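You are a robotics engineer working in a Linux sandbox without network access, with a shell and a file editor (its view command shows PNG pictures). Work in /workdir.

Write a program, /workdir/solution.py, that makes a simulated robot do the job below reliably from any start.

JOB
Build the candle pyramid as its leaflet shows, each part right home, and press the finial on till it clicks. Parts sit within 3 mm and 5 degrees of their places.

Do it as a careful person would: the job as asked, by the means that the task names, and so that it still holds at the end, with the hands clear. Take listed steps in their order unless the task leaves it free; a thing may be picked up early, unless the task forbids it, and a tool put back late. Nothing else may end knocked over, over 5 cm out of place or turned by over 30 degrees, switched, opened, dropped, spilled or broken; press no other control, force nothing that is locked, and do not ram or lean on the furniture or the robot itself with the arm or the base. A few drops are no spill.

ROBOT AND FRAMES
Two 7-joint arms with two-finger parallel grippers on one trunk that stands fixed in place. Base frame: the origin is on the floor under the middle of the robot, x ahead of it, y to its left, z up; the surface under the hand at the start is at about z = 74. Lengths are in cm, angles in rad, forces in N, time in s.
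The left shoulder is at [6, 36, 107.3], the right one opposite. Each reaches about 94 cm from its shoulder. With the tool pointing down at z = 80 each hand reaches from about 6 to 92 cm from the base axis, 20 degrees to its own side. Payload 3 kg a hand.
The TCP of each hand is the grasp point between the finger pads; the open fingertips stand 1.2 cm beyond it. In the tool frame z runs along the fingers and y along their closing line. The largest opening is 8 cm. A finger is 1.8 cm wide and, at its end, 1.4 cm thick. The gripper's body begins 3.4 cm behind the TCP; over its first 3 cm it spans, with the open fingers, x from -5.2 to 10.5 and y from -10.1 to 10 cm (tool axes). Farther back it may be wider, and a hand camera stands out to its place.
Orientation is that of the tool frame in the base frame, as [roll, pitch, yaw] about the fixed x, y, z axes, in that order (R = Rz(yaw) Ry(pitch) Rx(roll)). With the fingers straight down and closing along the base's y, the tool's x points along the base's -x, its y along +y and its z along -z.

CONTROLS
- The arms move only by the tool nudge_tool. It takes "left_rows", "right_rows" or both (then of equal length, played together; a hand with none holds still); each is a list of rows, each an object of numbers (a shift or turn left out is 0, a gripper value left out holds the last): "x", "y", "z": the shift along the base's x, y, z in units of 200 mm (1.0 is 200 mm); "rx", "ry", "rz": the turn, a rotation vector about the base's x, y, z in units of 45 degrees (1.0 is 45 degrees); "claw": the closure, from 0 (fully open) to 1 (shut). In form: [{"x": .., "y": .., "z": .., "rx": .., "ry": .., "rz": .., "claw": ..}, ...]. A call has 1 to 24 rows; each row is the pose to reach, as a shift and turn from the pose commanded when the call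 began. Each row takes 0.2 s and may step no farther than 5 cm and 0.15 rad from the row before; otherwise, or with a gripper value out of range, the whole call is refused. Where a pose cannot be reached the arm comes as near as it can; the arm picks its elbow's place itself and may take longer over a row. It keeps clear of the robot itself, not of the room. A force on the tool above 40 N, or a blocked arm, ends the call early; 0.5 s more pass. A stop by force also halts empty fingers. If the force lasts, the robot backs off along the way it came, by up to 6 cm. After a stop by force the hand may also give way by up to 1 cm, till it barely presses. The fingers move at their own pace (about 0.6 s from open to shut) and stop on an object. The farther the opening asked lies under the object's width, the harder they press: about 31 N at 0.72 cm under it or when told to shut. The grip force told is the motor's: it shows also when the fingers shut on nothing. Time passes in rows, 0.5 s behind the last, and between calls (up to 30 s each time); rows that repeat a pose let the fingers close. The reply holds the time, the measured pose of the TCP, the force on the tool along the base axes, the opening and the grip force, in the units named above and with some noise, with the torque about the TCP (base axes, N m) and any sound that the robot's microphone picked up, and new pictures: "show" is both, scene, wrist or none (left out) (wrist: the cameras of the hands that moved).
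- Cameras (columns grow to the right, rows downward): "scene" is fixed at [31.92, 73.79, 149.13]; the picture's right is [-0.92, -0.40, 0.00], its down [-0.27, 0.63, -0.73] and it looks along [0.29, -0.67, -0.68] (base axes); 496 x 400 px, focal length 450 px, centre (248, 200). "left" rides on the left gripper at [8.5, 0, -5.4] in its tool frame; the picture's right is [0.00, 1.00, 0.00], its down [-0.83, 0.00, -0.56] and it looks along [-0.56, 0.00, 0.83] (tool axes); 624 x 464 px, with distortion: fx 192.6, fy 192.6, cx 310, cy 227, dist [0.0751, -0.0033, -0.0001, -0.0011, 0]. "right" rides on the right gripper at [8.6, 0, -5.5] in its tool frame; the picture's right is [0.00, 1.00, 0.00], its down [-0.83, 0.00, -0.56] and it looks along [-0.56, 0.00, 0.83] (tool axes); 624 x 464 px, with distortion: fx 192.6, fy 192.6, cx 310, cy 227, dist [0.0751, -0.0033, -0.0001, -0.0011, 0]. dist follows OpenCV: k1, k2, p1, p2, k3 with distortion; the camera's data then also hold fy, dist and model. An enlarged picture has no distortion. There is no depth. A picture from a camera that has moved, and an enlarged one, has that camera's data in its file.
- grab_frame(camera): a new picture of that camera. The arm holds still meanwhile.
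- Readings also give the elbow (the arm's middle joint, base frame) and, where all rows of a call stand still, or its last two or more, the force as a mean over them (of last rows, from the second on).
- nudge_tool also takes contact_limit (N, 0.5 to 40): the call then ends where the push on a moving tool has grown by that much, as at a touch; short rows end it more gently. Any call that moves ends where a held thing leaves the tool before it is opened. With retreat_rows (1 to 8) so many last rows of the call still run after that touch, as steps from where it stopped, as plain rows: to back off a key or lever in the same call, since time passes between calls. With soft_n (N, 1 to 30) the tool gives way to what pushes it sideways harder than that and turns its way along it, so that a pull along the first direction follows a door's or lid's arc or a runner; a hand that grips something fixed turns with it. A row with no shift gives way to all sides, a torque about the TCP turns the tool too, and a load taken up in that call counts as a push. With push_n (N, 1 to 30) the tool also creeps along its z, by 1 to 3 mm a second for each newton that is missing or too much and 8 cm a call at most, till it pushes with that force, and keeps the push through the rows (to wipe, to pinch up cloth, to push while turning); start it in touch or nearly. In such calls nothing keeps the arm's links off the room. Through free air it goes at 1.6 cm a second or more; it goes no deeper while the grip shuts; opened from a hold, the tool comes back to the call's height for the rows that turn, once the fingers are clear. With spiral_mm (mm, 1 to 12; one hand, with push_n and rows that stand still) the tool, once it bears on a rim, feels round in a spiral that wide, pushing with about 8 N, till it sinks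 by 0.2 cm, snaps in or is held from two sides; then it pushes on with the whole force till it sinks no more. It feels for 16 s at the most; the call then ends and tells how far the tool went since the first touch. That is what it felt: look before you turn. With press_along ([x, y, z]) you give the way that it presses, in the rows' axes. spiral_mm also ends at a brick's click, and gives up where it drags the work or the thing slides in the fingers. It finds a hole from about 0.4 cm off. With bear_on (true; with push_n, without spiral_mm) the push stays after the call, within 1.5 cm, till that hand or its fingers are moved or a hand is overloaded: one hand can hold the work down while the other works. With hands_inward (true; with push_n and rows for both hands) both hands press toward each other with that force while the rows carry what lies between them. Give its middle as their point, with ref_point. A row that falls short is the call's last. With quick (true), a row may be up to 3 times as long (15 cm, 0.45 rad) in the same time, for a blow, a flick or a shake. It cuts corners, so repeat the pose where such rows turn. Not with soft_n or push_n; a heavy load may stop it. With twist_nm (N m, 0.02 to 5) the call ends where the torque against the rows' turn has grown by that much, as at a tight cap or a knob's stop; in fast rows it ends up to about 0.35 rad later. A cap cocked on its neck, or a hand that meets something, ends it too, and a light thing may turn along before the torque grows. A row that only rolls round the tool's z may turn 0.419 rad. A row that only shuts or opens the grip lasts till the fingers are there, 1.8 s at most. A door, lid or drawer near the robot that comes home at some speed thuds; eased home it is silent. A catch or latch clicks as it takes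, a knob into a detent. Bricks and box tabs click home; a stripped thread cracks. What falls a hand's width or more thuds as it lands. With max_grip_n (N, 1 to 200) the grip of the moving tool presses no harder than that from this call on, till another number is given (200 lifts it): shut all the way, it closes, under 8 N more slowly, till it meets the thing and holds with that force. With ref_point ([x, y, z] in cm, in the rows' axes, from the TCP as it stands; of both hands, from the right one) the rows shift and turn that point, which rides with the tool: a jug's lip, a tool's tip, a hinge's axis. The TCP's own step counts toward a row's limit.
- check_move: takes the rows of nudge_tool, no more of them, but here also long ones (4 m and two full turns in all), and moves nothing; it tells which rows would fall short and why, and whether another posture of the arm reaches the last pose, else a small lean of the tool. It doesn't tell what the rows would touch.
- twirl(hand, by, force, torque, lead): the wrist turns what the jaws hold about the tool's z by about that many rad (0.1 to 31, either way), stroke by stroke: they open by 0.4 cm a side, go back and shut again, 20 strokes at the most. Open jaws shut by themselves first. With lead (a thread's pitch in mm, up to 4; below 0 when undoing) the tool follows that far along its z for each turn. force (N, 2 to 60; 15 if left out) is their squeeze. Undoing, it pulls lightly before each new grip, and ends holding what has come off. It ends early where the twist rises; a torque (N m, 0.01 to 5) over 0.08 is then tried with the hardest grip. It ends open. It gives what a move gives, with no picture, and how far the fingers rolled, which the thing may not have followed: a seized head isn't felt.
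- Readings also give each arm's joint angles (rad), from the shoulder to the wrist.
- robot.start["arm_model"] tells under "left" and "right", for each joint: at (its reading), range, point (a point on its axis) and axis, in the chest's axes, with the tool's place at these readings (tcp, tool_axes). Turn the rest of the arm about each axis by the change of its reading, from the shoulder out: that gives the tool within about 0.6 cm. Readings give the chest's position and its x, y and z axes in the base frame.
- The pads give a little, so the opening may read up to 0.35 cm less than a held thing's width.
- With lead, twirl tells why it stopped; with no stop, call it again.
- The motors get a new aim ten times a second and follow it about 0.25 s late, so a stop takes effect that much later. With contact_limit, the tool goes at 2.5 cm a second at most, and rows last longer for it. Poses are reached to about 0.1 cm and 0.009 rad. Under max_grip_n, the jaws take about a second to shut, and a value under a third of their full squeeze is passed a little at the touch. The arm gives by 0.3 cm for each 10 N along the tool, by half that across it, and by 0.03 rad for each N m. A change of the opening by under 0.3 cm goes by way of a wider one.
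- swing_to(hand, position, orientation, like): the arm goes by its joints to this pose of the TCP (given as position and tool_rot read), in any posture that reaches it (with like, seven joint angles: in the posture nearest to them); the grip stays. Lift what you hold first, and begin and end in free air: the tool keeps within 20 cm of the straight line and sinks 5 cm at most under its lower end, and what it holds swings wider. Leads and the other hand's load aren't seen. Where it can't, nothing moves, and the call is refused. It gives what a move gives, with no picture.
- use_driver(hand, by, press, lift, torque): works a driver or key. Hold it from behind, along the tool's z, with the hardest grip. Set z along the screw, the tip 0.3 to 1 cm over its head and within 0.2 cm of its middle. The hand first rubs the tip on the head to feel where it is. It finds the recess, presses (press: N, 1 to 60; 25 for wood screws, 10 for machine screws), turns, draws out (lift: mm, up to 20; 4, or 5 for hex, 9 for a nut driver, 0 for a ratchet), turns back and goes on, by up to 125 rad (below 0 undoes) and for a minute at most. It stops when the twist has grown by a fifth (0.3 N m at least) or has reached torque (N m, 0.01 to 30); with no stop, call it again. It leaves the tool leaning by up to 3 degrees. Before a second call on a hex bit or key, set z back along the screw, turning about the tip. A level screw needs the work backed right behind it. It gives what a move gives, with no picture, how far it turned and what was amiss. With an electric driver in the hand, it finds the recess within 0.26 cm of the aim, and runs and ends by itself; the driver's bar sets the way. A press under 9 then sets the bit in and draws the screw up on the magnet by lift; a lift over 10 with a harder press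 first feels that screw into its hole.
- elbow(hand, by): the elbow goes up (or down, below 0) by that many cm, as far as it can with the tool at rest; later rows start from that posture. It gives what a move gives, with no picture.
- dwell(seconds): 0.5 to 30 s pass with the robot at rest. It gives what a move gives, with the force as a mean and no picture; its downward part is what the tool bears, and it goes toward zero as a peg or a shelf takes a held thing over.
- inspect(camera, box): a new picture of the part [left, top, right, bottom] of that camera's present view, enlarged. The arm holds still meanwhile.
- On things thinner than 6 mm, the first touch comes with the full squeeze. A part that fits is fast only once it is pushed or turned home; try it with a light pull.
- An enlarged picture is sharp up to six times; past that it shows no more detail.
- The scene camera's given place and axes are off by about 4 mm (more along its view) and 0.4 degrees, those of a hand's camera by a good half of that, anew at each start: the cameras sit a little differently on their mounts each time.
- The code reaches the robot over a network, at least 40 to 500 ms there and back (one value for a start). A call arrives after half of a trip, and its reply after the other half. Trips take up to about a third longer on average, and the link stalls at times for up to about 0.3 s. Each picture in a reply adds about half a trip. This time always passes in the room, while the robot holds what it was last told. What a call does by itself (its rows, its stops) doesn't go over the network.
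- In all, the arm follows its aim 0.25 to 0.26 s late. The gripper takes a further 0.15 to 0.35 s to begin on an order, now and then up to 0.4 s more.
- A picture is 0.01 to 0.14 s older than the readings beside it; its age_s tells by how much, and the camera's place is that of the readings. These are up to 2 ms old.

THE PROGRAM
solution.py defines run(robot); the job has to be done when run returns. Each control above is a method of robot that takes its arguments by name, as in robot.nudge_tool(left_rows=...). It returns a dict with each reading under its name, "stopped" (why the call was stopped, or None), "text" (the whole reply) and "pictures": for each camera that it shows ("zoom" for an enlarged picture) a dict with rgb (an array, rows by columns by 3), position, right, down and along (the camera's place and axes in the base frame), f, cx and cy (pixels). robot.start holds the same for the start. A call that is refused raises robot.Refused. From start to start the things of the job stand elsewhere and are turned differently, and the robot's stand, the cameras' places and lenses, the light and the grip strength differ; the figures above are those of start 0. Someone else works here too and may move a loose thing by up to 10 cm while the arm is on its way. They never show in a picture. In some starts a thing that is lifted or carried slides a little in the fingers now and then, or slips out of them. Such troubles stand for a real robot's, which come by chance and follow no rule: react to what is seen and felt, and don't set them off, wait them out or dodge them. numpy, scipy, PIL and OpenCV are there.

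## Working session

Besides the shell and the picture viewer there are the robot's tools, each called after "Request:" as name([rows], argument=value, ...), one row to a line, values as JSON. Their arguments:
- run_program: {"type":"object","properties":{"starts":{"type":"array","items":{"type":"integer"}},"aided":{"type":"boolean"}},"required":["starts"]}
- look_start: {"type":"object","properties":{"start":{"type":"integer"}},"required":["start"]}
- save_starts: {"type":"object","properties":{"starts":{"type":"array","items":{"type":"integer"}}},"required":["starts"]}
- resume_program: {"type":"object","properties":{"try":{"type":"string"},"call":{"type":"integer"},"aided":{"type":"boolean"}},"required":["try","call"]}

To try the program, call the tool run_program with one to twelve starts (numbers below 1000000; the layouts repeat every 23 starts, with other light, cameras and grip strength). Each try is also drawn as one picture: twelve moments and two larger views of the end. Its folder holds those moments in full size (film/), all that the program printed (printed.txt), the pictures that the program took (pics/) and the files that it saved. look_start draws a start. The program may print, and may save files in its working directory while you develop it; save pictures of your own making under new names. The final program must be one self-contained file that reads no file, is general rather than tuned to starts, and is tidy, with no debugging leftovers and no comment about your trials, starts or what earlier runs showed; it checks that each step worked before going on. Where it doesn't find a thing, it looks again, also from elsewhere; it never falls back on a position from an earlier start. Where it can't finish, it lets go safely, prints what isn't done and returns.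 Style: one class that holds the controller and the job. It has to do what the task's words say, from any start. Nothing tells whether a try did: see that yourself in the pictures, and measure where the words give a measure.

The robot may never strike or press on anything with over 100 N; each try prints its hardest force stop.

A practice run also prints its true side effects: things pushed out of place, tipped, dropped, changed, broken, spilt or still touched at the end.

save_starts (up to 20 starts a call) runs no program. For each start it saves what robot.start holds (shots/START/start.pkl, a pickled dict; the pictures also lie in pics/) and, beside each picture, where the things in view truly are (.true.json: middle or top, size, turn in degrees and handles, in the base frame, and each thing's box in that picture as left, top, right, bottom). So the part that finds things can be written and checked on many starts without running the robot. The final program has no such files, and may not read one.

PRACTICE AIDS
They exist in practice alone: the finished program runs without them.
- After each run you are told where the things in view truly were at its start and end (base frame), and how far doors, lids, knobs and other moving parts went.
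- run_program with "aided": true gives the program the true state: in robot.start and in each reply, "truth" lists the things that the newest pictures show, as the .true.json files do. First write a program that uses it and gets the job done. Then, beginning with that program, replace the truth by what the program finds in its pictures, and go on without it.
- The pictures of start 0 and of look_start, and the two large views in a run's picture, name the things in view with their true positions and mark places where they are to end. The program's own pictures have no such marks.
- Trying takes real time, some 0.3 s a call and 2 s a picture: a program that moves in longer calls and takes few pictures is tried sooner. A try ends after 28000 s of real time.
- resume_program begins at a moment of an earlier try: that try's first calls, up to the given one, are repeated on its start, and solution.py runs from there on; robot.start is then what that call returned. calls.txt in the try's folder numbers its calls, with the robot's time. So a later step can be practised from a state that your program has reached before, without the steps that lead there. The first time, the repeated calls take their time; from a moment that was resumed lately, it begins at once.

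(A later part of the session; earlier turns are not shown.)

```bash
cd /workdir; wc -l src/*.py; ls runs | tail -20; cat dev/lg.sh dev/ev.sh
```

```text
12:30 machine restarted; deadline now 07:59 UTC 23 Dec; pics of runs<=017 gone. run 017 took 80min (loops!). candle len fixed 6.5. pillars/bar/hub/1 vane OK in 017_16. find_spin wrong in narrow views
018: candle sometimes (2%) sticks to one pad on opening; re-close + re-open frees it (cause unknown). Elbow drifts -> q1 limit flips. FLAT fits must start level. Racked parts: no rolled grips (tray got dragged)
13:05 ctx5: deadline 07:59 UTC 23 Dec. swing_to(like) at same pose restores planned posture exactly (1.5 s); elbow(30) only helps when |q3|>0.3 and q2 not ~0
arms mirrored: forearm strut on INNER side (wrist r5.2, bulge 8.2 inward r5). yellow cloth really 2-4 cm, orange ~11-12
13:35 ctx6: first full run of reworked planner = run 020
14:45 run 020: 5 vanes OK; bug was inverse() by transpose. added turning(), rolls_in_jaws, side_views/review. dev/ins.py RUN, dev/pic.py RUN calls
    10 src/00_head.py
   249 src/10_geometry.py
   120 src/20_parts.py
    31 src/25_maps.py
   132 src/30_edges.py
   318 src/40_search.py
   143 src/50_arms.py
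   219 src/60_plans.py
   242 src/80_builder.py
   191 src/82_survey.py
   158 src/84_moves.py
   267 src/86_job.py
  2080 total
019_start8
019_start9
020_start24
020_start31
020_start33
020_start36
020_start37
020_start38
020_start39
020_start42
021_start47
021_start52
021_start54
021_start55
021_start56
021_start60
021_start61
021_start62
021_start64
021_start65
#!/bin/bash
# lg.sh RUN_START from_t to_t : log without survey listings
d=$(ls -d /workdir/runs/${1%_*}_start${1#*_}); awk -v a=$2 -v b=$3 '$1>=a && $1<=b' $d/log.txt | grep -v '^ *[0-9.]* c[0-9]*      [a-z]' | cut -c1-${4:-210}
#!/bin/bash
# ev.sh RUN_START [from to]: main events only
d=/workdir/runs/${1%_*}_start${1#*_}; awk -v a=${2:-0} -v b=${3:-99999} '$1>=a && $1<=b' $d/log.txt | grep -E 'TURN|REVIEW|CLINGS|DRAW|FETCH|SEAT|LAY_DOWN|TROUBLE|SURVEY|NOTE|FAILED|heard|stock|SETBACK' | sed -E 's/ grip \(.*goal/ goal/; s/ cpu [0-9]+//; s/ c[0-9]+ / /; s/cmd.*heard/heard/; s/\[.*\] d .*\] / /; s/RuntimeError//' | cut -c1-130
```

```bash
cd /workdir; cat src/86_job.py
```

```text
    # ------------------------------------------------------------ handling the parts
    def look_at(self, arm, thing, margin=1.0):
        return self.snap(arm, moved(thing.place, thing.kind.shape.middle), thing.kind.shape.radius + margin)

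    def look_both(self, thing, margin=1.0):
        return [self.look_at(arm, thing, margin) for arm in self.arms]

    def close_on(self, move):
        """Comes down on the part and closes the jaws; tells whether it lay as planned."""
        arm, thing, kind = move.arm, move.thing, move.thing.kind

        def aim():
            return shifted(thing.place @ move.aspect @ move.grip.tool, turn=move.skew * UP)

        planned, opening = aim(), opening_for(kind, move.skew)
        self.travel(arm, raised(planned, 7), opening)
        for height, pace in (3, 0.5), (0, 0.3):
            self.must_refit(thing, [self.look_at(arm, thing)])
            if length((aim() - planned)[:3, 3]) > 0.45 or turn_between(aim(), planned) > 0.3:
                return False
            self.feel(arm, raised(aim(), arm.tool[2, 3] - aim()[2, 3]))
            if self.feel(arm, raised(aim(), height), pace) > 0.6:
                arm.failures.append(planned)
                raise RuntimeError(f'something is in the way of the {kind.name}')
        self.stay(arm, 2, move.grip.width - SQUEEZE)
        if not -0.4 < arm.opening - move.grip.width < 0.55:
            arm.failures.append(planned)
            self.stay(arm, 2, opening)
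            raise RuntimeError(f'the fingers did not get a good hold of the {kind.name}')
        return True

    def draw_in(self, arm, thing, tool):
        """Swings the hand about its wrist till it is turned like the tool pose, so that a vane that it holds askew
        no longer binds in its rack; that draws the tray a little nearer."""
        shift = WRIST * (tool - arm.tool)[:3, 2] * (1, 1, 0)
        self.move(arm, shifted(tool, shift), 0.3)
        tray = self.all_of(thing.kind.tray)[0]
        on_tray = [other for other in self.loose(*STEPS) if shape_distance(
            tray.kind.shape, moved(inverse(tray.place) @ other.place, other.kind.shape.hull)).min() < 0.2]
        for other in tray, *on_tray:
            other.place = shifted(other.place, shift)

    def fetch(self, move):
        """Picks the part up, unless it proves to lie elsewhere than planned, and measures how it is held."""
        arm, thing, kind = move.arm, move.thing, move.thing.kind
        if not self.close_on(move):
            return
        miss = moved(inverse(thing.place @ move.aspect @ move.grip.tool), arm.tool[:3, 3]) * (1, 0, 1)
        if kind is VANE and self.stands_fast(thing) and turn_between(move.aspect, np.eye(4)) > 0.1:
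            self.draw_in(arm, thing, thing.place @ move.grip.tool)
        hold = (move.aspect @ move.grip.tool if kind.key else move.grip.tool) @ pose(miss)
        arm.load, arm.grip = thing, Record(tool=hold, width=move.grip.width, cost=0)
        thing.seat, thing.aside = None, move.aside
        self.move(arm, raised(arm.tool, 3.5), 0.7)
        self.must_refit(thing, [self.look_at(arm, thing)])

    def turn(self, move):
        """Turns the turntable by its shaft."""
        arm, thing = move.arm, move.thing
        if self.close_on(move):
            places = np.array([thing.place @ spin(angle) for angle in np.linspace(0, move.angle, 24)])
            self.follow(arm, places @ inverse(thing.place) @ arm.tool)
            self.relocate(thing, places[-1])
            self.stay(arm, 2, thing.kind.opening)
            self.feel(arm, raised(arm.tool, 6))
            self.must_refit(thing, [self.look_at(arm, thing)])

    def clings(self, arm, thing):
        """Whether the part has gone along with one of the opened fingers."""
        gap = arm.tool[:3, 1] * (arm.opening - arm.grip.width) / 2
        places = np.array([shifted(thing.place, side * gap) for side in (0, 1, -1)])
        scores = likeness(thing.kind.shape, places, [self.look_at(arm, thing)], 0.15, 200)
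        return scores[1:].max() > 1.15 * scores[0]

    def let_go(self, arm, place):
        """Leaves the part at the place and rises; if it clings to a finger, it is first gripped and let go anew."""
        thing, arm.load = arm.load, None
        thing.place = place
        self.stay(arm, 2, thing.kind.opening)
        for _ in range(3):
            if not self.clings(arm, thing):
                break
            self.stay(arm, 2, arm.grip.width - SQUEEZE)
            self.stay(arm, 2, thing.kind.opening)
        self.feel(arm, raised(arm.tool, 5))

    def bring(self, arm, place, pace=0.5, play=0.02):
        """Moves the held part towards the place till it touches; turns it only if it is off by more than the play."""
        if turn_between(place, arm.load.place) < play:
            place = shifted(arm.load.place, (place - arm.load.place)[:3, 3])
        return self.feel(arm, place @ arm.grip.tool, pace)

    def lay_down(self, move):
        arm, thing = move.arm, move.thing
        self.travel(arm, raised(move.goal @ arm.grip.tool, 3))
        if self.bring(arm, raised(move.goal, 1.5)) > 0.5:
            raise RuntimeError(f'something is in the way of the {thing.kind.name}')
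        self.bring(arm, raised(move.goal, -1), 0.2)
        self.let_go(arm, move.rest if thing.kind is VANE else thing.place)
        self.must_refit(thing, [self.look_at(arm, thing, 2)])

    def watch(self, arm, goal):
        """Brings the other hand's camera to where it sees the held part go into its seat."""
        kind, tool = arm.load.kind, goal @ arm.grip.tool
        tools = np.array([arm.tool, raised(tool, kind.depth + 5), tool])
        hover = raised(goal, kind.depth + 0.5)
        sights = np.vstack([moved(place, polar(1.3, np.arange(6) * np.pi / 3, 0.3)) for place in (goal, hover)])
        bodies = self.bodies(arm.load) + hand_bodies(hover @ arm.grip.tool, arm.opening)
        self.take_post(self.other(arm), hover[:3, 3], [(tool @ arm.lens.mount)[:3, 3]],
                       all_balls(arm, tools, solve_arm(arm, tools)[0]), sights, bodies)

    def height_over(self, arm, goal):
        return moved(inverse(goal), arm.load.place[:3, 3])[2]

    def seat_views(self, kind, goal):
        """Pictures from both hands of a seat and of a part over it, wide enough to show how its carrier has spun."""
        carrier = self.carrier(kind)
        if carrier.kind is TURNTABLE and kind is not HUB:
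            return self.snap_both(moved(carrier.place, 3 * UP), 7)
        return self.snap_both(moved(goal, (kind.depth + 0.5) * UP), min(kind.shape.radius, 5) + 1)

    def insert(self, arm, seat):
        """Measures the held part and its seat together and lowers the part in, again and again till it goes in;
        tells whether the seat has stayed under the part."""
        thing, kind = arm.load, arm.load.kind
        carrier, entered = self.carrier(kind), min(kind.depth - 0.45, 0.8)

        def goal(height=0.0):
            return seated_pose(kind, carrier.place @ seat, thing.place) @ pose(height * UP)

        for attempt in range(8):
            if self.bring(arm, goal(kind.depth + 0.6)) > 1:
                break
            views = self.seat_views(kind, goal())
            self.must_refit(carrier, views, goal())
            self.must_refit(thing, views)
            if length((goal(kind.depth + 0.6) - thing.place)[:3, 3]) > 1.2:
                self.feel(arm, raised(arm.tool, 3))
                return False
            self.bring(arm, goal(kind.depth + 0.35))
            self.bring(arm, goal(-0.3), 0.14, np.inf)
            if attempt > 3 and self.height_over(arm, goal()) > entered:
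                self.stay(arm, 4, push_n=8, spiral_mm=2, press_along=(-goal()[:3, 2]).tolist())
                self.bring(arm, goal(-0.3), 0.14, np.inf)
            if self.height_over(arm, goal()) < entered:
                return True
            self.feel(arm, raised(arm.tool, kind.depth + 0.4 - self.height_over(arm, goal())))
        arm.failures.append(goal() @ arm.grip.tool)
        raise RuntimeError(f'the {kind.name} would not go in')

    def press(self, arm, goal):
        """Presses the finial on, harder and harder till it clicks."""
        self.stay(arm, 2, 0.0)
        for force in 10, 18, 28:
            if not self.clicks:
                self.stay(arm, 8, push_n=force, press_along=(-goal[:3, 2]).tolist())

    def seat(self, move):
        """Carries the held part to its seat, sets it in, and looks whether it sits right home."""
        arm, thing, kind = move.arm, move.thing, move.thing.kind
        carrier = self.carrier(kind)
        seat = inverse(carrier.place) @ move.goal
        self.travel(arm, raised(move.goal @ arm.grip.tool, kind.depth + 3.5))
        self.watch(arm, move.goal)
        self.must_refit(thing, self.look_both(thing))
        self.must_refit(carrier, self.look_both(carrier, 1 if carrier.kind is not HUB else 6))
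        goal = seated_pose(kind, carrier.place @ seat, thing.place)
        if length((goal - move.goal)[:3, 3]) > 1 or turn_between(goal, thing.place) > 0.25:
            return
        self.bring(arm, raised(goal, thing.place[2, 3] - goal[2, 3]))
        self.clicks = 0
        if not self.insert(arm, seat):
            return
        if kind is FINIAL:
            self.press(arm, goal)
        elif self.height_over(arm, carrier.place @ seat) > 0.2:
            self.stay(arm, 8, push_n=8, soft_n=2, press_along=(-goal[:3, 2]).tolist())
        self.let_go(arm, thing.place)
        views = self.snap_both(moved(goal, kind.shape.middle), max(kind.shape.radius + 2, 8 * bool(carrier.kind.key)))
        thing.seat = move.seat
        self.must_refit(carrier, views, goal)
        self.relocate(thing, seated_pose(kind, carrier.place @ seat, thing.place))
        if kind.key:
            self.find_spin(thing, views)
        thing.seat = None
        self.must_refit(thing, views)
        self.note_seat(thing)
        if thing.seat is None:
            self.review([carrier, thing], views + self.side_views(goal[2, 3] - self.ground + 1, 9))

    # ------------------------------------------------------------ the job
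    def due(self):
        """The kinds of part that aren't all home, in the leaflet's order."""
        return [kind for kind in STEPS if self.free_seats(kind)]

    def advance(self):
        due = self.due()
        move = self.next_move([kind for kind in due if kind.number == due[0].number])
        if move.cost == np.inf:
            raise RuntimeError(f'no grip brings the {due[0].name} home')
        if hasattr(move, 'angle'):
            self.turn(move)
        elif not move.arm.load:
            self.fetch(move)
        elif move.seat is None:
            self.lay_down(move)
        else:
            self.seat(move)

    def free_hands(self):
        """Lifts the hands off what they may touch, and lays down what they hold."""
        for arm in self.arms:
            if arm.tool[2, 3] < self.ground + 24:
                self.feel(arm, within_reach(arm, raised(arm.tool, 4)[None])[0])
        for arm in self.arms:
            move = self.move_aside(arm.load) if arm.load else None
            if move and move.cost < np.inf:
                self.lay_down(move)

    def withdraw(self, arm):
        """Takes the hand clear; what it still holds, it first sets down under its parking place."""
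        self.park(arm)
        if arm.load:
            self.feel(arm, raised(arm.tool, self.ground - arm.tool[2, 3]))
            self.let_go(arm, arm.load.place)
            self.park(arm)

    def attempt(self, action):
        """Carries out the action; tells whether that went without a setback."""
        try:
            action()
        except (RuntimeError, self.robot.Refused) as trouble:
            print(f'Setback: {trouble}')
            return False
        return True

    def work(self):
        """Looks the table over, from elsewhere too if parts are missing, and goes through the steps that are left."""
        self.survey()
        if self.surveys == 1 and any(self.missing(kind) for kind in STEPS):
            self.survey()
        while self.due() and self.moves < MOST_MOVES:
            self.moves += 1
            self.advance()
            if not self.due():
                self.review([thing for thing in self.in_order() if thing.seat is not None], self.side_views(9, 12))

    def build(self):
        """Does the job; after a setback it frees its hands and carries on from what it then finds."""
        for _ in range(MOST_SETBACKS):
            if self.attempt(self.work):
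                break
            self.attempt(self.free_hands)
        self.finish()

    def finish(self):
        """Lays down what is still held, takes the hands clear and says what is left undone."""
        self.attempt(self.free_hands)
        for arm in self.arms:
            self.attempt(lambda: self.withdraw(arm))
        undone = ', '.join(kind.name for kind in self.due())
        print(f'Not done: {undone}.' if undone else 'The pyramid is built.')


def run(robot):
    Builder(robot).build()
```

```bash
cd /workdir; cat src/00_head.py src/10_geometry.py src/20_parts.py src/25_maps.py
```

```text
"""Builds the candle pyramid in the order of its leaflet."""
import itertools
from types import SimpleNamespace as Record

import cv2
import numpy as np
from numpy.linalg import inv as inverse
from scipy.spatial import ConvexHull
from scipy.spatial.transform import Rotation, Slerp

# ---------------------------------------------------------------- poses and solids (cm, rad)
UP = np.array([0.0, 0.0, 1.0])


def pose(position=(0, 0, 0), turn=(0, 0, 0)):
    """4x4 pose from a position and a rotation vector."""
    result = np.eye(4)
    result[:3, :3] = cv2.Rodrigues(np.array(turn, float))[0]
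    result[:3, 3] = position
    return result


def spin(angle):
    return pose(turn=(0, 0, angle))


def moved(place, points):
    return points @ place[:3, :3].T + place[:3, 3]


def turn_of(place):
    return Rotation.from_matrix(place[..., :3, :3]).as_rotvec()


def shifted(place, shift=(0, 0, 0), turn=(0, 0, 0)):
    """The pose shifted, and turned about its own origin, along the outer axes."""
    result = pose(turn=turn) @ place
    result[:3, 3] = place[:3, 3] + shift
    return result


def raised(place, height):
    return shifted(place, height * UP)


def length(vectors):
    return np.sqrt(np.square(vectors).sum(-1))


def unit(vectors):
    vectors = np.asarray(vectors, float)
    return vectors / np.maximum(length(vectors), 1e-9)[..., None]


def angle_between(a, b):
    return np.arccos(np.clip((unit(a) * unit(b)).sum(-1), -1, 1))


def turn_between(a, b):
    """The angles by which two poses, or two stacks of poses, are turned against each other."""
    return np.arccos(np.clip(((a[..., :3, :3] * b[..., :3, :3]).sum((-2, -1)) - 1) / 2, -1, 1))


def wrapped(angle, period=2 * np.pi):
    return (angle + period / 2) % period - period / 2


def heading(place):
    return np.arctan2(place[1, 0], place[0, 0])


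def levelled(place, direction=UP):
    """The pose turned by the least amount that lays its z axis along the direction."""
    axis = place[:3, 2]
    return shifted(place, turn=unit(np.cross(axis, direction)) * angle_between(axis, direction))


def polar(radius, angles, height=0.0):
    return np.stack(np.broadcast_arrays(radius * np.cos(angles), radius * np.sin(angles), height), -1)


def circle(radius, corners=24):
    return polar(radius, np.arange(corners) * 2 * np.pi / corners)[:, :2]


def rectangle(x0, x1, y0, y1):
    return [(x0, y0), (x1, y0), (x1, y1), (x0, y1)]


def fractions(span, step):
    count = max(1, int(span / step + 0.537))
    return (np.arange(count) + 0.5) / count


def distance_table(outline):
    """Signed distance to a polygon on a grid, as (table, origin, cell)."""
    cell = max(0.04, np.ptp(outline, axis=0).max() / 160)
    origin = outline.min(0) - 1.5
    shape = ((outline.max(0) + 1.5 - origin) / cell).astype(int) + 1
    grid = origin + cell * np.moveaxis(np.indices(shape), 0, -1)
    nearest, inside = np.full(shape, np.inf), np.zeros(shape, bool)
    for a, b in zip(outline, np.roll(outline, -1, 0)):
        side, offset = b - a, grid - a
        along = np.clip(offset @ side / max(side @ side, 1e-12), 0, 1)
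        nearest = np.minimum(nearest, length(offset - along[..., None] * side))
        left = side[0] * offset[..., 1] - side[1] * offset[..., 0] > 0
        inside ^= ((a[1] <= grid[..., 1]) != (b[1] <= grid[..., 1])) & (left == (side[1] > 0))
    return np.where(inside, -nearest, nearest).astype(np.float32), origin, cell


def make_solid(edges, faces, outline, low, high, lathed, material, place, hollow):
    """edges: rows of point, tangent, two face normals and crease (1 convex, -1 concave, 0 smooth)."""
    def stacked(groups):
        return np.concatenate([np.stack(np.broadcast_arrays(*group), -2).reshape(-1, len(group), 3)
                               for group in groups]) @ place[:3, :3].T

    crease = np.concatenate([np.full(np.prod(np.broadcast(*e[:4]).shape) // 3, e[4]) for e in edges])
    edges, faces = stacked([e[:4] for e in edges]), stacked(faces)
    edges[:, 0] += place[:3, 3]
    faces[:, 0] += place[:3, 3]
    return Record(edges=edges, crease=crease, faces=faces, outline=outline, table=None, low=np.array(low),
                  high=np.array(high), lathed=lathed, material=material, local=inverse(place), hollow=hollow,
                  corners=edges[ConvexHull(edges[:, 0]).vertices, 0])


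def crease_of(side, following):
    if angle_between(side, following) < 0.45:
        return 0
    return 1 if side[0] * following[1] - side[1] * following[0] > 0 else -1


def lathe(material, profile, place=np.eye(4), step=0.2):
    """Solid of revolution about z; the profile runs in (radius, height) from the underside to the top."""
    profile = np.array(profile, float)
    sides = unit(np.diff(profile, axis=0))
    edges, faces = [], []
    for i, (a, b) in enumerate(zip(profile, profile[1:])):
        out, rise = sides[i][1], -sides[i][0]
        if i > 0 and a[0] > 0.05:
            ring = 2 * np.pi * fractions(max(6.3 * a[0], 20 * step), step)
            edges.append((polar(a[0], ring, a[1]), polar(1, ring + np.pi / 2), polar(out, ring, rise),
                          polar(sides[i - 1][1], ring, -sides[i - 1][0]), crease_of(sides[i - 1], sides[i])))
        if abs(out) > 0.1:
            ring, half = 2 * np.pi * fractions(48, 1), np.pi / 48
            line = a + fractions(length(b - a), step)[:, None] * (b - a)
            edges.append((polar(line[:, :1], ring, line[:, 1:]), polar(sides[i][0], ring, sides[i][1]),
                          polar(out, ring - half, rise), polar(out, ring + half, rise), 0))
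        for radius, height in a + fractions(length(b - a), 1.6 * step)[:, None] * (b - a):
            ring = 2 * np.pi * fractions(6.3 * radius, 1.6 * step)
            faces.append((polar(radius, ring, height), polar(out, ring, rise)))
    radius, heights = profile[:, 0].max(), profile[:, 1]
    outline = np.vstack([profile, profile[::-1] * [-1, 1]])
    return make_solid(edges, faces, outline, (-radius, -radius, heights.min()), (radius, radius, heights.max()),
                      True, material, place, False)


def prism(material, outline, bottom, top, place=np.eye(4), step=0.2, hollow=False):
    """A counter-clockwise outline drawn out along z; a hollow one only adds the rims of a hole."""
    outline = np.array(outline, float)
    corners = np.c_[outline, np.zeros(len(outline))]
    sides = np.roll(corners, -1, 0) - corners
    normals = np.cross(unit(sides), UP) * (-1 if hollow else 1)
    heights = (bottom + fractions(top - bottom, step) * (top - bottom))[:, None] * UP
    edges, faces = [], []
    for i, (corner, side, normal) in enumerate(zip(corners, sides, normals)):
        line = corner + fractions(length(side), step)[:, None] * side
        edges += [(line + top * UP, unit(side), normal, UP, 1), (line + bottom * UP, unit(side), normal, -UP, 1)]
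        if not hollow:
            edges.append((corner + heights, UP, normal, normals[i - 1], crease_of(sides[i - 1], side)))
            faces.append((line[::2, None] + heights[::2], normal))
    low, high = outline.min(0), outline.max(0)
    grid = np.array(list(itertools.product(*(a + fractions(b - a, 1.6 * step) * (b - a) for a, b in zip(low, high)))))
    grid = grid[[cv2.pointPolygonTest(outline.astype(np.float32), tuple(p), False) > 0 for p in grid]]
    faces += [(np.c_[grid, np.full(len(grid), z)], way * UP) for z, way in ((top, 1), (bottom, -1))]
    return make_solid(edges, faces, outline, (*low, bottom), (*high, top), False, material, place, hollow)


def block(material, x, y, z, place=np.eye(4), step=0.2):
    return prism(material, rectangle(*x, *y), *z, place, step)


def solid_distance(solid, points):
    """Signed distance of points, given in the solid's own axes."""
    if solid.table is None:
        solid.table = distance_table(solid.outline)
    table, origin, cell = solid.table
    x, y, z = points[..., 0], points[..., 1], points[..., 2]
    u, v = (np.hypot(x, y), z) if solid.lathed else (x, y)
    u, v = (u - origin[0]) / cell + 0.5, (v - origin[1]) / cell + 0.5
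    i, j = np.clip(u, 0, table.shape[0] - 1), np.clip(v, 0, table.shape[1] - 1)
    flat = table[i.astype(int), j.astype(int)] + cell * np.maximum(np.abs(u - i), np.abs(v - j))
    if solid.lathed:
        return flat
    axial = np.maximum(solid.low[2] - z, z - solid.high[2])
    return np.where((flat > 0) & (axial > 0), np.hypot(flat, axial), np.maximum(flat, axial))


def shape_distance(shape, points):
    return np.min([solid_distance(s, moved(s.local, points)) for s in shape.solids], 0)


def make_shape(*solids):
    """Unites solids, leaving out the edges and faces that lie within another of them."""
    shape = Record(solids=[s for s in solids if not s.hollow])
    holes = [s for s in solids if s.hollow]

    def outside(others, points):
        return np.all([np.ones(len(points), bool)] + [solid_distance(o, moved(o.local, points)) > 0 for o in others], 0)

    def rest(solid):
        return [] if solid.hollow else [o for o in shape.solids if o is not solid]

    kept = np.concatenate([outside(rest(s), s.edges[:, 0] - 0.06 * unit(s.edges[:, 2] + s.edges[:, 3])) for s in solids])
    shape.edges = np.concatenate([s.edges for s in solids])[kept]
    shape.crease = np.concatenate([s.crease for s in solids])[kept]
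    kept = np.concatenate([outside(rest(s), s.faces[:, 0] + 0.05 * s.faces[:, 1])
                           & outside(holes, s.faces[:, 0] - 0.05 * s.faces[:, 1]) for s in shape.solids])
    shape.faces = np.concatenate([s.faces for s in shape.solids])[kept]
    shape.materials = np.concatenate([np.full(len(s.faces), s.material) for s in shape.solids])[kept]
    points = shape.edges[:, 0]
    shape.hull = points[ConvexHull(points).vertices]
    shape.middle = (points.min(0) + points.max(0)) / 2
    shape.radius = length(points - shape.middle).max()
    return shape


def hidden(points, eye, bodies):
    """Which points one of the bodies, each a (shape, pose), hides from the eye."""
    result = np.zeros(len(points), bool)
    rays = eye - points
    reach = length(rays)
    rays = rays / reach[:, None]
    for shape, place in bodies:
        offset = moved(place, shape.middle) - points
        along = np.clip((offset * rays).sum(1), 0, reach)
        passing = np.flatnonzero((length(offset - along[:, None] * rays) < shape.radius) & ~result)
        for solid in shape.solids if len(passing) else ():
            local = solid.local @ inverse(place)
            start, way = moved(local, points[passing]), rays[passing] @ local[:3, :3].T + 1e-9
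            ends = np.stack([(solid.low - start) / way, (solid.high - start) / way])
            enter, leave = np.maximum(ends.min(0).max(1), 0.05), np.minimum(ends.max(0).min(1), reach[passing] - 2.5)
            hit = np.flatnonzero(enter < leave)
            if len(hit):
                steps = enter[hit, None] + (leave - enter)[hit, None] * fractions(14, 1)
                depth = solid_distance(solid, start[hit, None] + steps[..., None] * way[hit, None]).min(1)
                result[passing[hit[depth < -0.035]]] = True
    return result


def outline_points(shape, place, eye, others=(), most=500):
    """Indices of the edge samples that show as lines from the eye."""
    sight = moved(inverse(place), eye) - shape.edges[:, 0]
    a, b = ((sight * shape.edges[:, k]).sum(1) > 0 for k in (2, 3))
    index = np.flatnonzero(np.where(a & b, shape.crease != 0, (a ^ b) & (shape.crease >= 0)))
    if len(index) > most:
        index = index[np.linspace(0, len(index) - 1, most).astype(int)]
    return index[~hidden(moved(place, shape.edges[index, 0]), eye, [(shape, place), *others])]


# ---------------------------------------------------------------- the things of the job
PALE, OAK, WALNUT, CHERRY, RED, FIR, BRASS, WHITE, FELT, TABLE, PAPER, STEEL = range(12)
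ACROSS_X = pose(turn=np.full(3, 2 * np.pi / 3 / np.sqrt(3)))    # draws a (y, z) outline out along x
ACROSS_Y = pose(turn=(np.pi / 2, 0, 0))                         # draws an (x, z) outline out along y
BASE_TOP, DISC_TOP, SHAFT_TOP, HUB_TOP, TRAY_TOP = 2.19, 0.77, 14.08, 1.8, 0.9
CUPS = [(x, y, BASE_TOP) for x in (-5.53, 5.53) for y in (-6.59, 6.59)]
PEGS = [spin(k * 2 * np.pi / 3) @ pose((4, 0, DISC_TOP)) for k in range(3)]
SOCKETS = [spin(k * np.pi / 3) @ pose((2, 0, HUB_TOP)) for k in range(6)]
SQUARE = np.array(rectangle(-0.36, 0.36, -0.36, 0.36))


def turned(material, *profile, place=np.eye(4), step=0.2):
    """A lathed solid with flat ends, from its profile as radius, height, radius, height, ..."""
    corners = np.reshape(profile, (-1, 2))
    return lathe(material, np.vstack([corners[0] * (0, 1), corners, corners[-1] * (0, 1)]), place, step)


def bore(radius, bottom, top, x=0.0):
    return prism(WALNUT, circle(radius, 12), bottom, top, pose((x, 0, 0)), hollow=True)


def base_shape():
    angles = np.arange(96) * np.pi / 48
    rim = polar(10.3 + 0.55 * np.abs(np.cos(8 * angles)), angles)[:, :2]
    cups = [turned(BRASS, 1.48, 0, 1.48, .17, .93, .17, .93, 1.45, .98, 1.45, .98, 1.6, .725, 1.6, .725, .2,
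                   place=pose(cup)) for cup in CUPS]
    return make_shape(prism(WALNUT, rim, 0, .72, step=.35), turned(WALNUT, 10.3, .7, 10.3, BASE_TOP, step=.35), *cups,
                      turned(BRASS, 1.2, 0, 1.2, .19, .39, .19, .39, 2.88, .29, 2.98, place=pose((0, 0, BASE_TOP))),
                      bore(.52, .8, BASE_TOP, -7.8), bore(.52, .8, BASE_TOP, 7.8))


def turntable_shape():
    return make_shape(turned(PALE, 5.79, 0, 5.79, DISC_TOP, step=.25),
                      turned(PALE, 1.29, DISC_TOP, 1.1, 1.12, 1.1, 3.39, .6, 4, .6, SHAFT_TOP),
                      turned(BRASS, .328, SHAFT_TOP, .328, 16.89, .25, 16.97), bore(.43, 0, 3),
                      *[turned(PALE, .3, 0, .3, 1.04, .22, 1.12, place=peg) for peg in PEGS])


def pillar_shape():
    half = np.reshape([.38, 0, .484, .12, .484, 1.34, .885, 1.34, .885, 2.15, .57, 2.43, .85, 2.79, .6, 3.25, .85, 5,
                       .896, 6.845], (-1, 2))
    return make_shape(turned(CHERRY, *half, *(half[-2::-1] * (1, -1) + (0, 13.69))))


def bar_shape():
    end, middle = polar(1.6, np.linspace(-2.29, 2.29, 17)) + (7.81, 0, 0), polar(1.8, np.linspace(.73, 2.41, 8))
    half = np.vstack([end, middle])[:, :2]
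    return make_shape(prism(WALNUT, np.vstack([half, -half]), 0, 1.38),
                      bore(.553, 0, 1.38, -7.81), bore(.7, 0, 1.38), bore(.553, 0, 1.38, 7.81))


def vane_shape():
    half = np.reshape([3.2, .55, 7.37, 2, 8.4, 2.18, 9.05, 2.01, 9.66, 1.69, 10.24, .98], (-1, 2))
    blade = np.vstack([half * (1, -1), (10.47, 0), half[::-1]])
    return make_shape(block(PALE, (-.54, 3.27), (-.58, .58), (0, 1.15), step=.15),
                      block(PALE, (-.33, .33), (-.33, .33), (-1.29, .05), step=.12),
                      prism(PALE, blade, -.115, .115, pose((0, 0, .57), (np.pi / 6, 0, 0))))


def tray_shape(*racks):
    return make_shape(block(FELT, (-16, 16), (-12.5, 12.5), (0, TRAY_TOP), step=.45),
                      *[block(OAK, x, y, (TRAY_TOP - .05, top), step=.3) for x, y, top in racks])


def make_kind(name, shape, period, mark, material, rests=(), count=1):
    """period: the turn about z after which it looks the same (0 if round); mark: a point within its main
    material; rests: the (roll, pitch) in degrees in which it can lie, apart from upright."""
    rests = [pose(turn=Rotation.from_euler('xy', rest, degrees=True).as_rotvec()) for rest in [(0, 0), *rests]]
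    return Record(name=name, shape=shape, period=period, mark=np.array(mark, float), material=material, rests=rests,
                  count=count, key=None, tray=None, slots=[], carrier=None)


def detail(shape, inside):
    """The part of a shape whose points pass a test."""
    edges, faces = inside(shape.edges[:, 0]), inside(shape.faces[:, 0])
    return Record(edges=shape.edges[edges], crease=shape.crease[edges], faces=shape.faces[faces],
                  materials=shape.materials[faces], middle=shape.middle, radius=shape.radius)


BASE = make_kind('base', base_shape(), np.pi, (0, 8, BASE_TOP), WALNUT)
TURNTABLE = make_kind('turntable', turntable_shape(), 2 * np.pi / 3, (-3, 0, DISC_TOP), PALE, [(0, 108)])
TREE = make_kind('fir tree', make_shape(
    turned(PALE, 1.1, 0, 1.1, 1.58), bore(.35, 0, 1),
    turned(FIR, 1.49, 1.58, .7, 2.88, 1.195, 2.88, .5, 4.18, .84, 4.18, .04, 5.99)), 0, (0, 0, 2.6), FIR,
    [(0, 103)])
TOADSTOOL = make_kind('toadstool', make_shape(
    turned(WHITE, 1.1, 0, 1.1, 1.42, .95, 1.45, .72, 3.08), bore(.35, 0, 1),
    turned(RED, 1.445, 3.08, 1.39, 3.56, 1.14, 4.05, .85, 4.3, .45, 4.5)), 0, (0, 0, 3.6), RED, [(0, 84)])
ACORN = make_kind('acorn', make_shape(
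    turned(WALNUT, 1.1, 0, 1.1, 1.38, .72, 1.4, 1.38, 2.16, 1.37, 2.82), bore(.35, 0, 1),
    turned(CHERRY, 1.22, 2.82, 1.23, 3.89, .785, 4.56, .1, 5.25)), 0, (0, 0, 3.7), CHERRY, [(0, 91)])
CANDLE = make_kind('candle', make_shape(turned(RED, .6, 0, .694, .09, .694, 5.75, .15, 6.5)), 0, (0, 0, 3), RED,
                   [(0, 90)], 4)
PILLAR = make_kind('pillar', pillar_shape(), 0, (0, 0, 6.85), CHERRY, [(0, 90)], 2)
BAR = make_kind('bridge bar', bar_shape(), np.pi, (3.5, 0, .7), WALNUT, [(90, 0)])
HUB = make_kind('hub', make_shape(
    turned(CHERRY, 2.895, 0, 2.895, HUB_TOP), bore(.374, 0, HUB_TOP),
    *[prism(CHERRY, SQUARE, -1.4, 0, socket, .12, hollow=True) for socket in SOCKETS]), np.pi / 3, (0, 0, .9), CHERRY,
    [(0, 90)])
VANE = make_kind('vane', vane_shape(), 2 * np.pi, (7.6, 0, .57), PALE, [(-37, 8), (-80, -6), (155, 4), (102, -6)], 6)
FINIAL = make_kind('finial', make_shape(
    turned(WALNUT, 1.1, 0, 1.09, .43, .8, .7, 1.11, 1.5, 1.08, 2.41, .68, 2.88, .18, 3.41), bore(.39, 0, 1)), 0,
    (0, 0, 1.7), WALNUT, [(0, 90)])
CANDLE_TRAY = make_kind('candle tray', tray_shape(((10.5, 13.5), (-11, 11), 2.4), ((-3, 7.5), (-9.5, -6.5), 2.4)),
                        2 * np.pi, (0, 0, TRAY_TOP), FELT)
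VANE_TRAY = make_kind('vane tray', tray_shape(((-15, 15), (8.8, 11.2), 2.72)), 2 * np.pi, (0, 0, TRAY_TOP), FELT)
LEAFLET = make_kind('leaflet', make_shape(
    prism(PAPER, [(0, 0), (19.8, 0), (12.5, 27.3), (-.2, .5)], -21, 21, ACROSS_Y, .6)), 2 * np.pi, (1, 0, 4), PAPER)

# What tells how a thing is turned, and where the racks hold parts.
TURNTABLE.key = detail(TURNTABLE.shape, lambda p: (np.abs(length(p[:, :2]) - 4) < .4) & (p[:, 2] > DISC_TOP / 2))
HUB.key = detail(HUB.shape, lambda p: (np.abs(length(p[:, :2]) - 2) < .6) & (p[:, 2] > HUB_TOP / 2))
for tray in CANDLE_TRAY, VANE_TRAY:
    tray.key = detail(tray.shape, lambda p: p[:, 2] > TRAY_TOP + .3)
CANDLE.tray, CANDLE.slots = CANDLE_TRAY, [pose((12, 5.5 * k - 8.25, TRAY_TOP)) for k in range(4)]
PILLAR.tray, PILLAR.slots = CANDLE_TRAY, [pose((x, -8, 1.05)) for x in (-.45, 5.55)]
VANE.tray = VANE_TRAY
VANE.slots = [pose((5.2 * k - 13, 10, 2.74), (0, 0, -np.pi / 2)) @ pose(turn=(0, .05, 0)) for k in range(6)]


# ---------------------------------------------------------------- height maps of the table
TABLE_HEIGHT = 74.0
MAP_ORIGIN, MAP_CELL, MAP_SHAPE = np.array([20.0, -75.0]), 0.25, (400, 640)
MAP_SPOTS = (MAP_ORIGIN + MAP_CELL * np.moveaxis(np.indices(MAP_SHAPE), 0, -1)).astype(np.float32)


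def cells_of(points):
    return tuple(np.clip((points[..., k] - MAP_ORIGIN[k]) / MAP_CELL + 0.5, 0, MAP_SHAPE[k] - 1).astype(np.int32)
                 for k in (0, 1))


def height_at(heights, points):
    return heights[cells_of(points)]


def disc(radius):
    span = np.arange(-int(radius / MAP_CELL + 0.5), int(radius / MAP_CELL + 0.5) + 1) * MAP_CELL
    return np.uint8(np.hypot(span, span[:, None]) <= radius + MAP_CELL / 2)


def height_map(bodies, ground, ceiling=np.inf):
    """The top of the bodies over each cell, leaving out the solids that reach above the ceiling."""
    heights = np.full(MAP_SHAPE, -np.inf, np.float32)
    for shape, place in bodies:
        for solid in shape.solids:
            points = moved(place, np.vstack([solid.faces[:, 0], solid.edges[:, 0]]))
            if points[:, 2].max() < ceiling:
                np.maximum.at(heights, cells_of(points), points[:, 2])
    return np.maximum(cv2.morphologyEx(np.maximum(heights, 0), cv2.MORPH_CLOSE, np.ones((5, 5))), ground)
```

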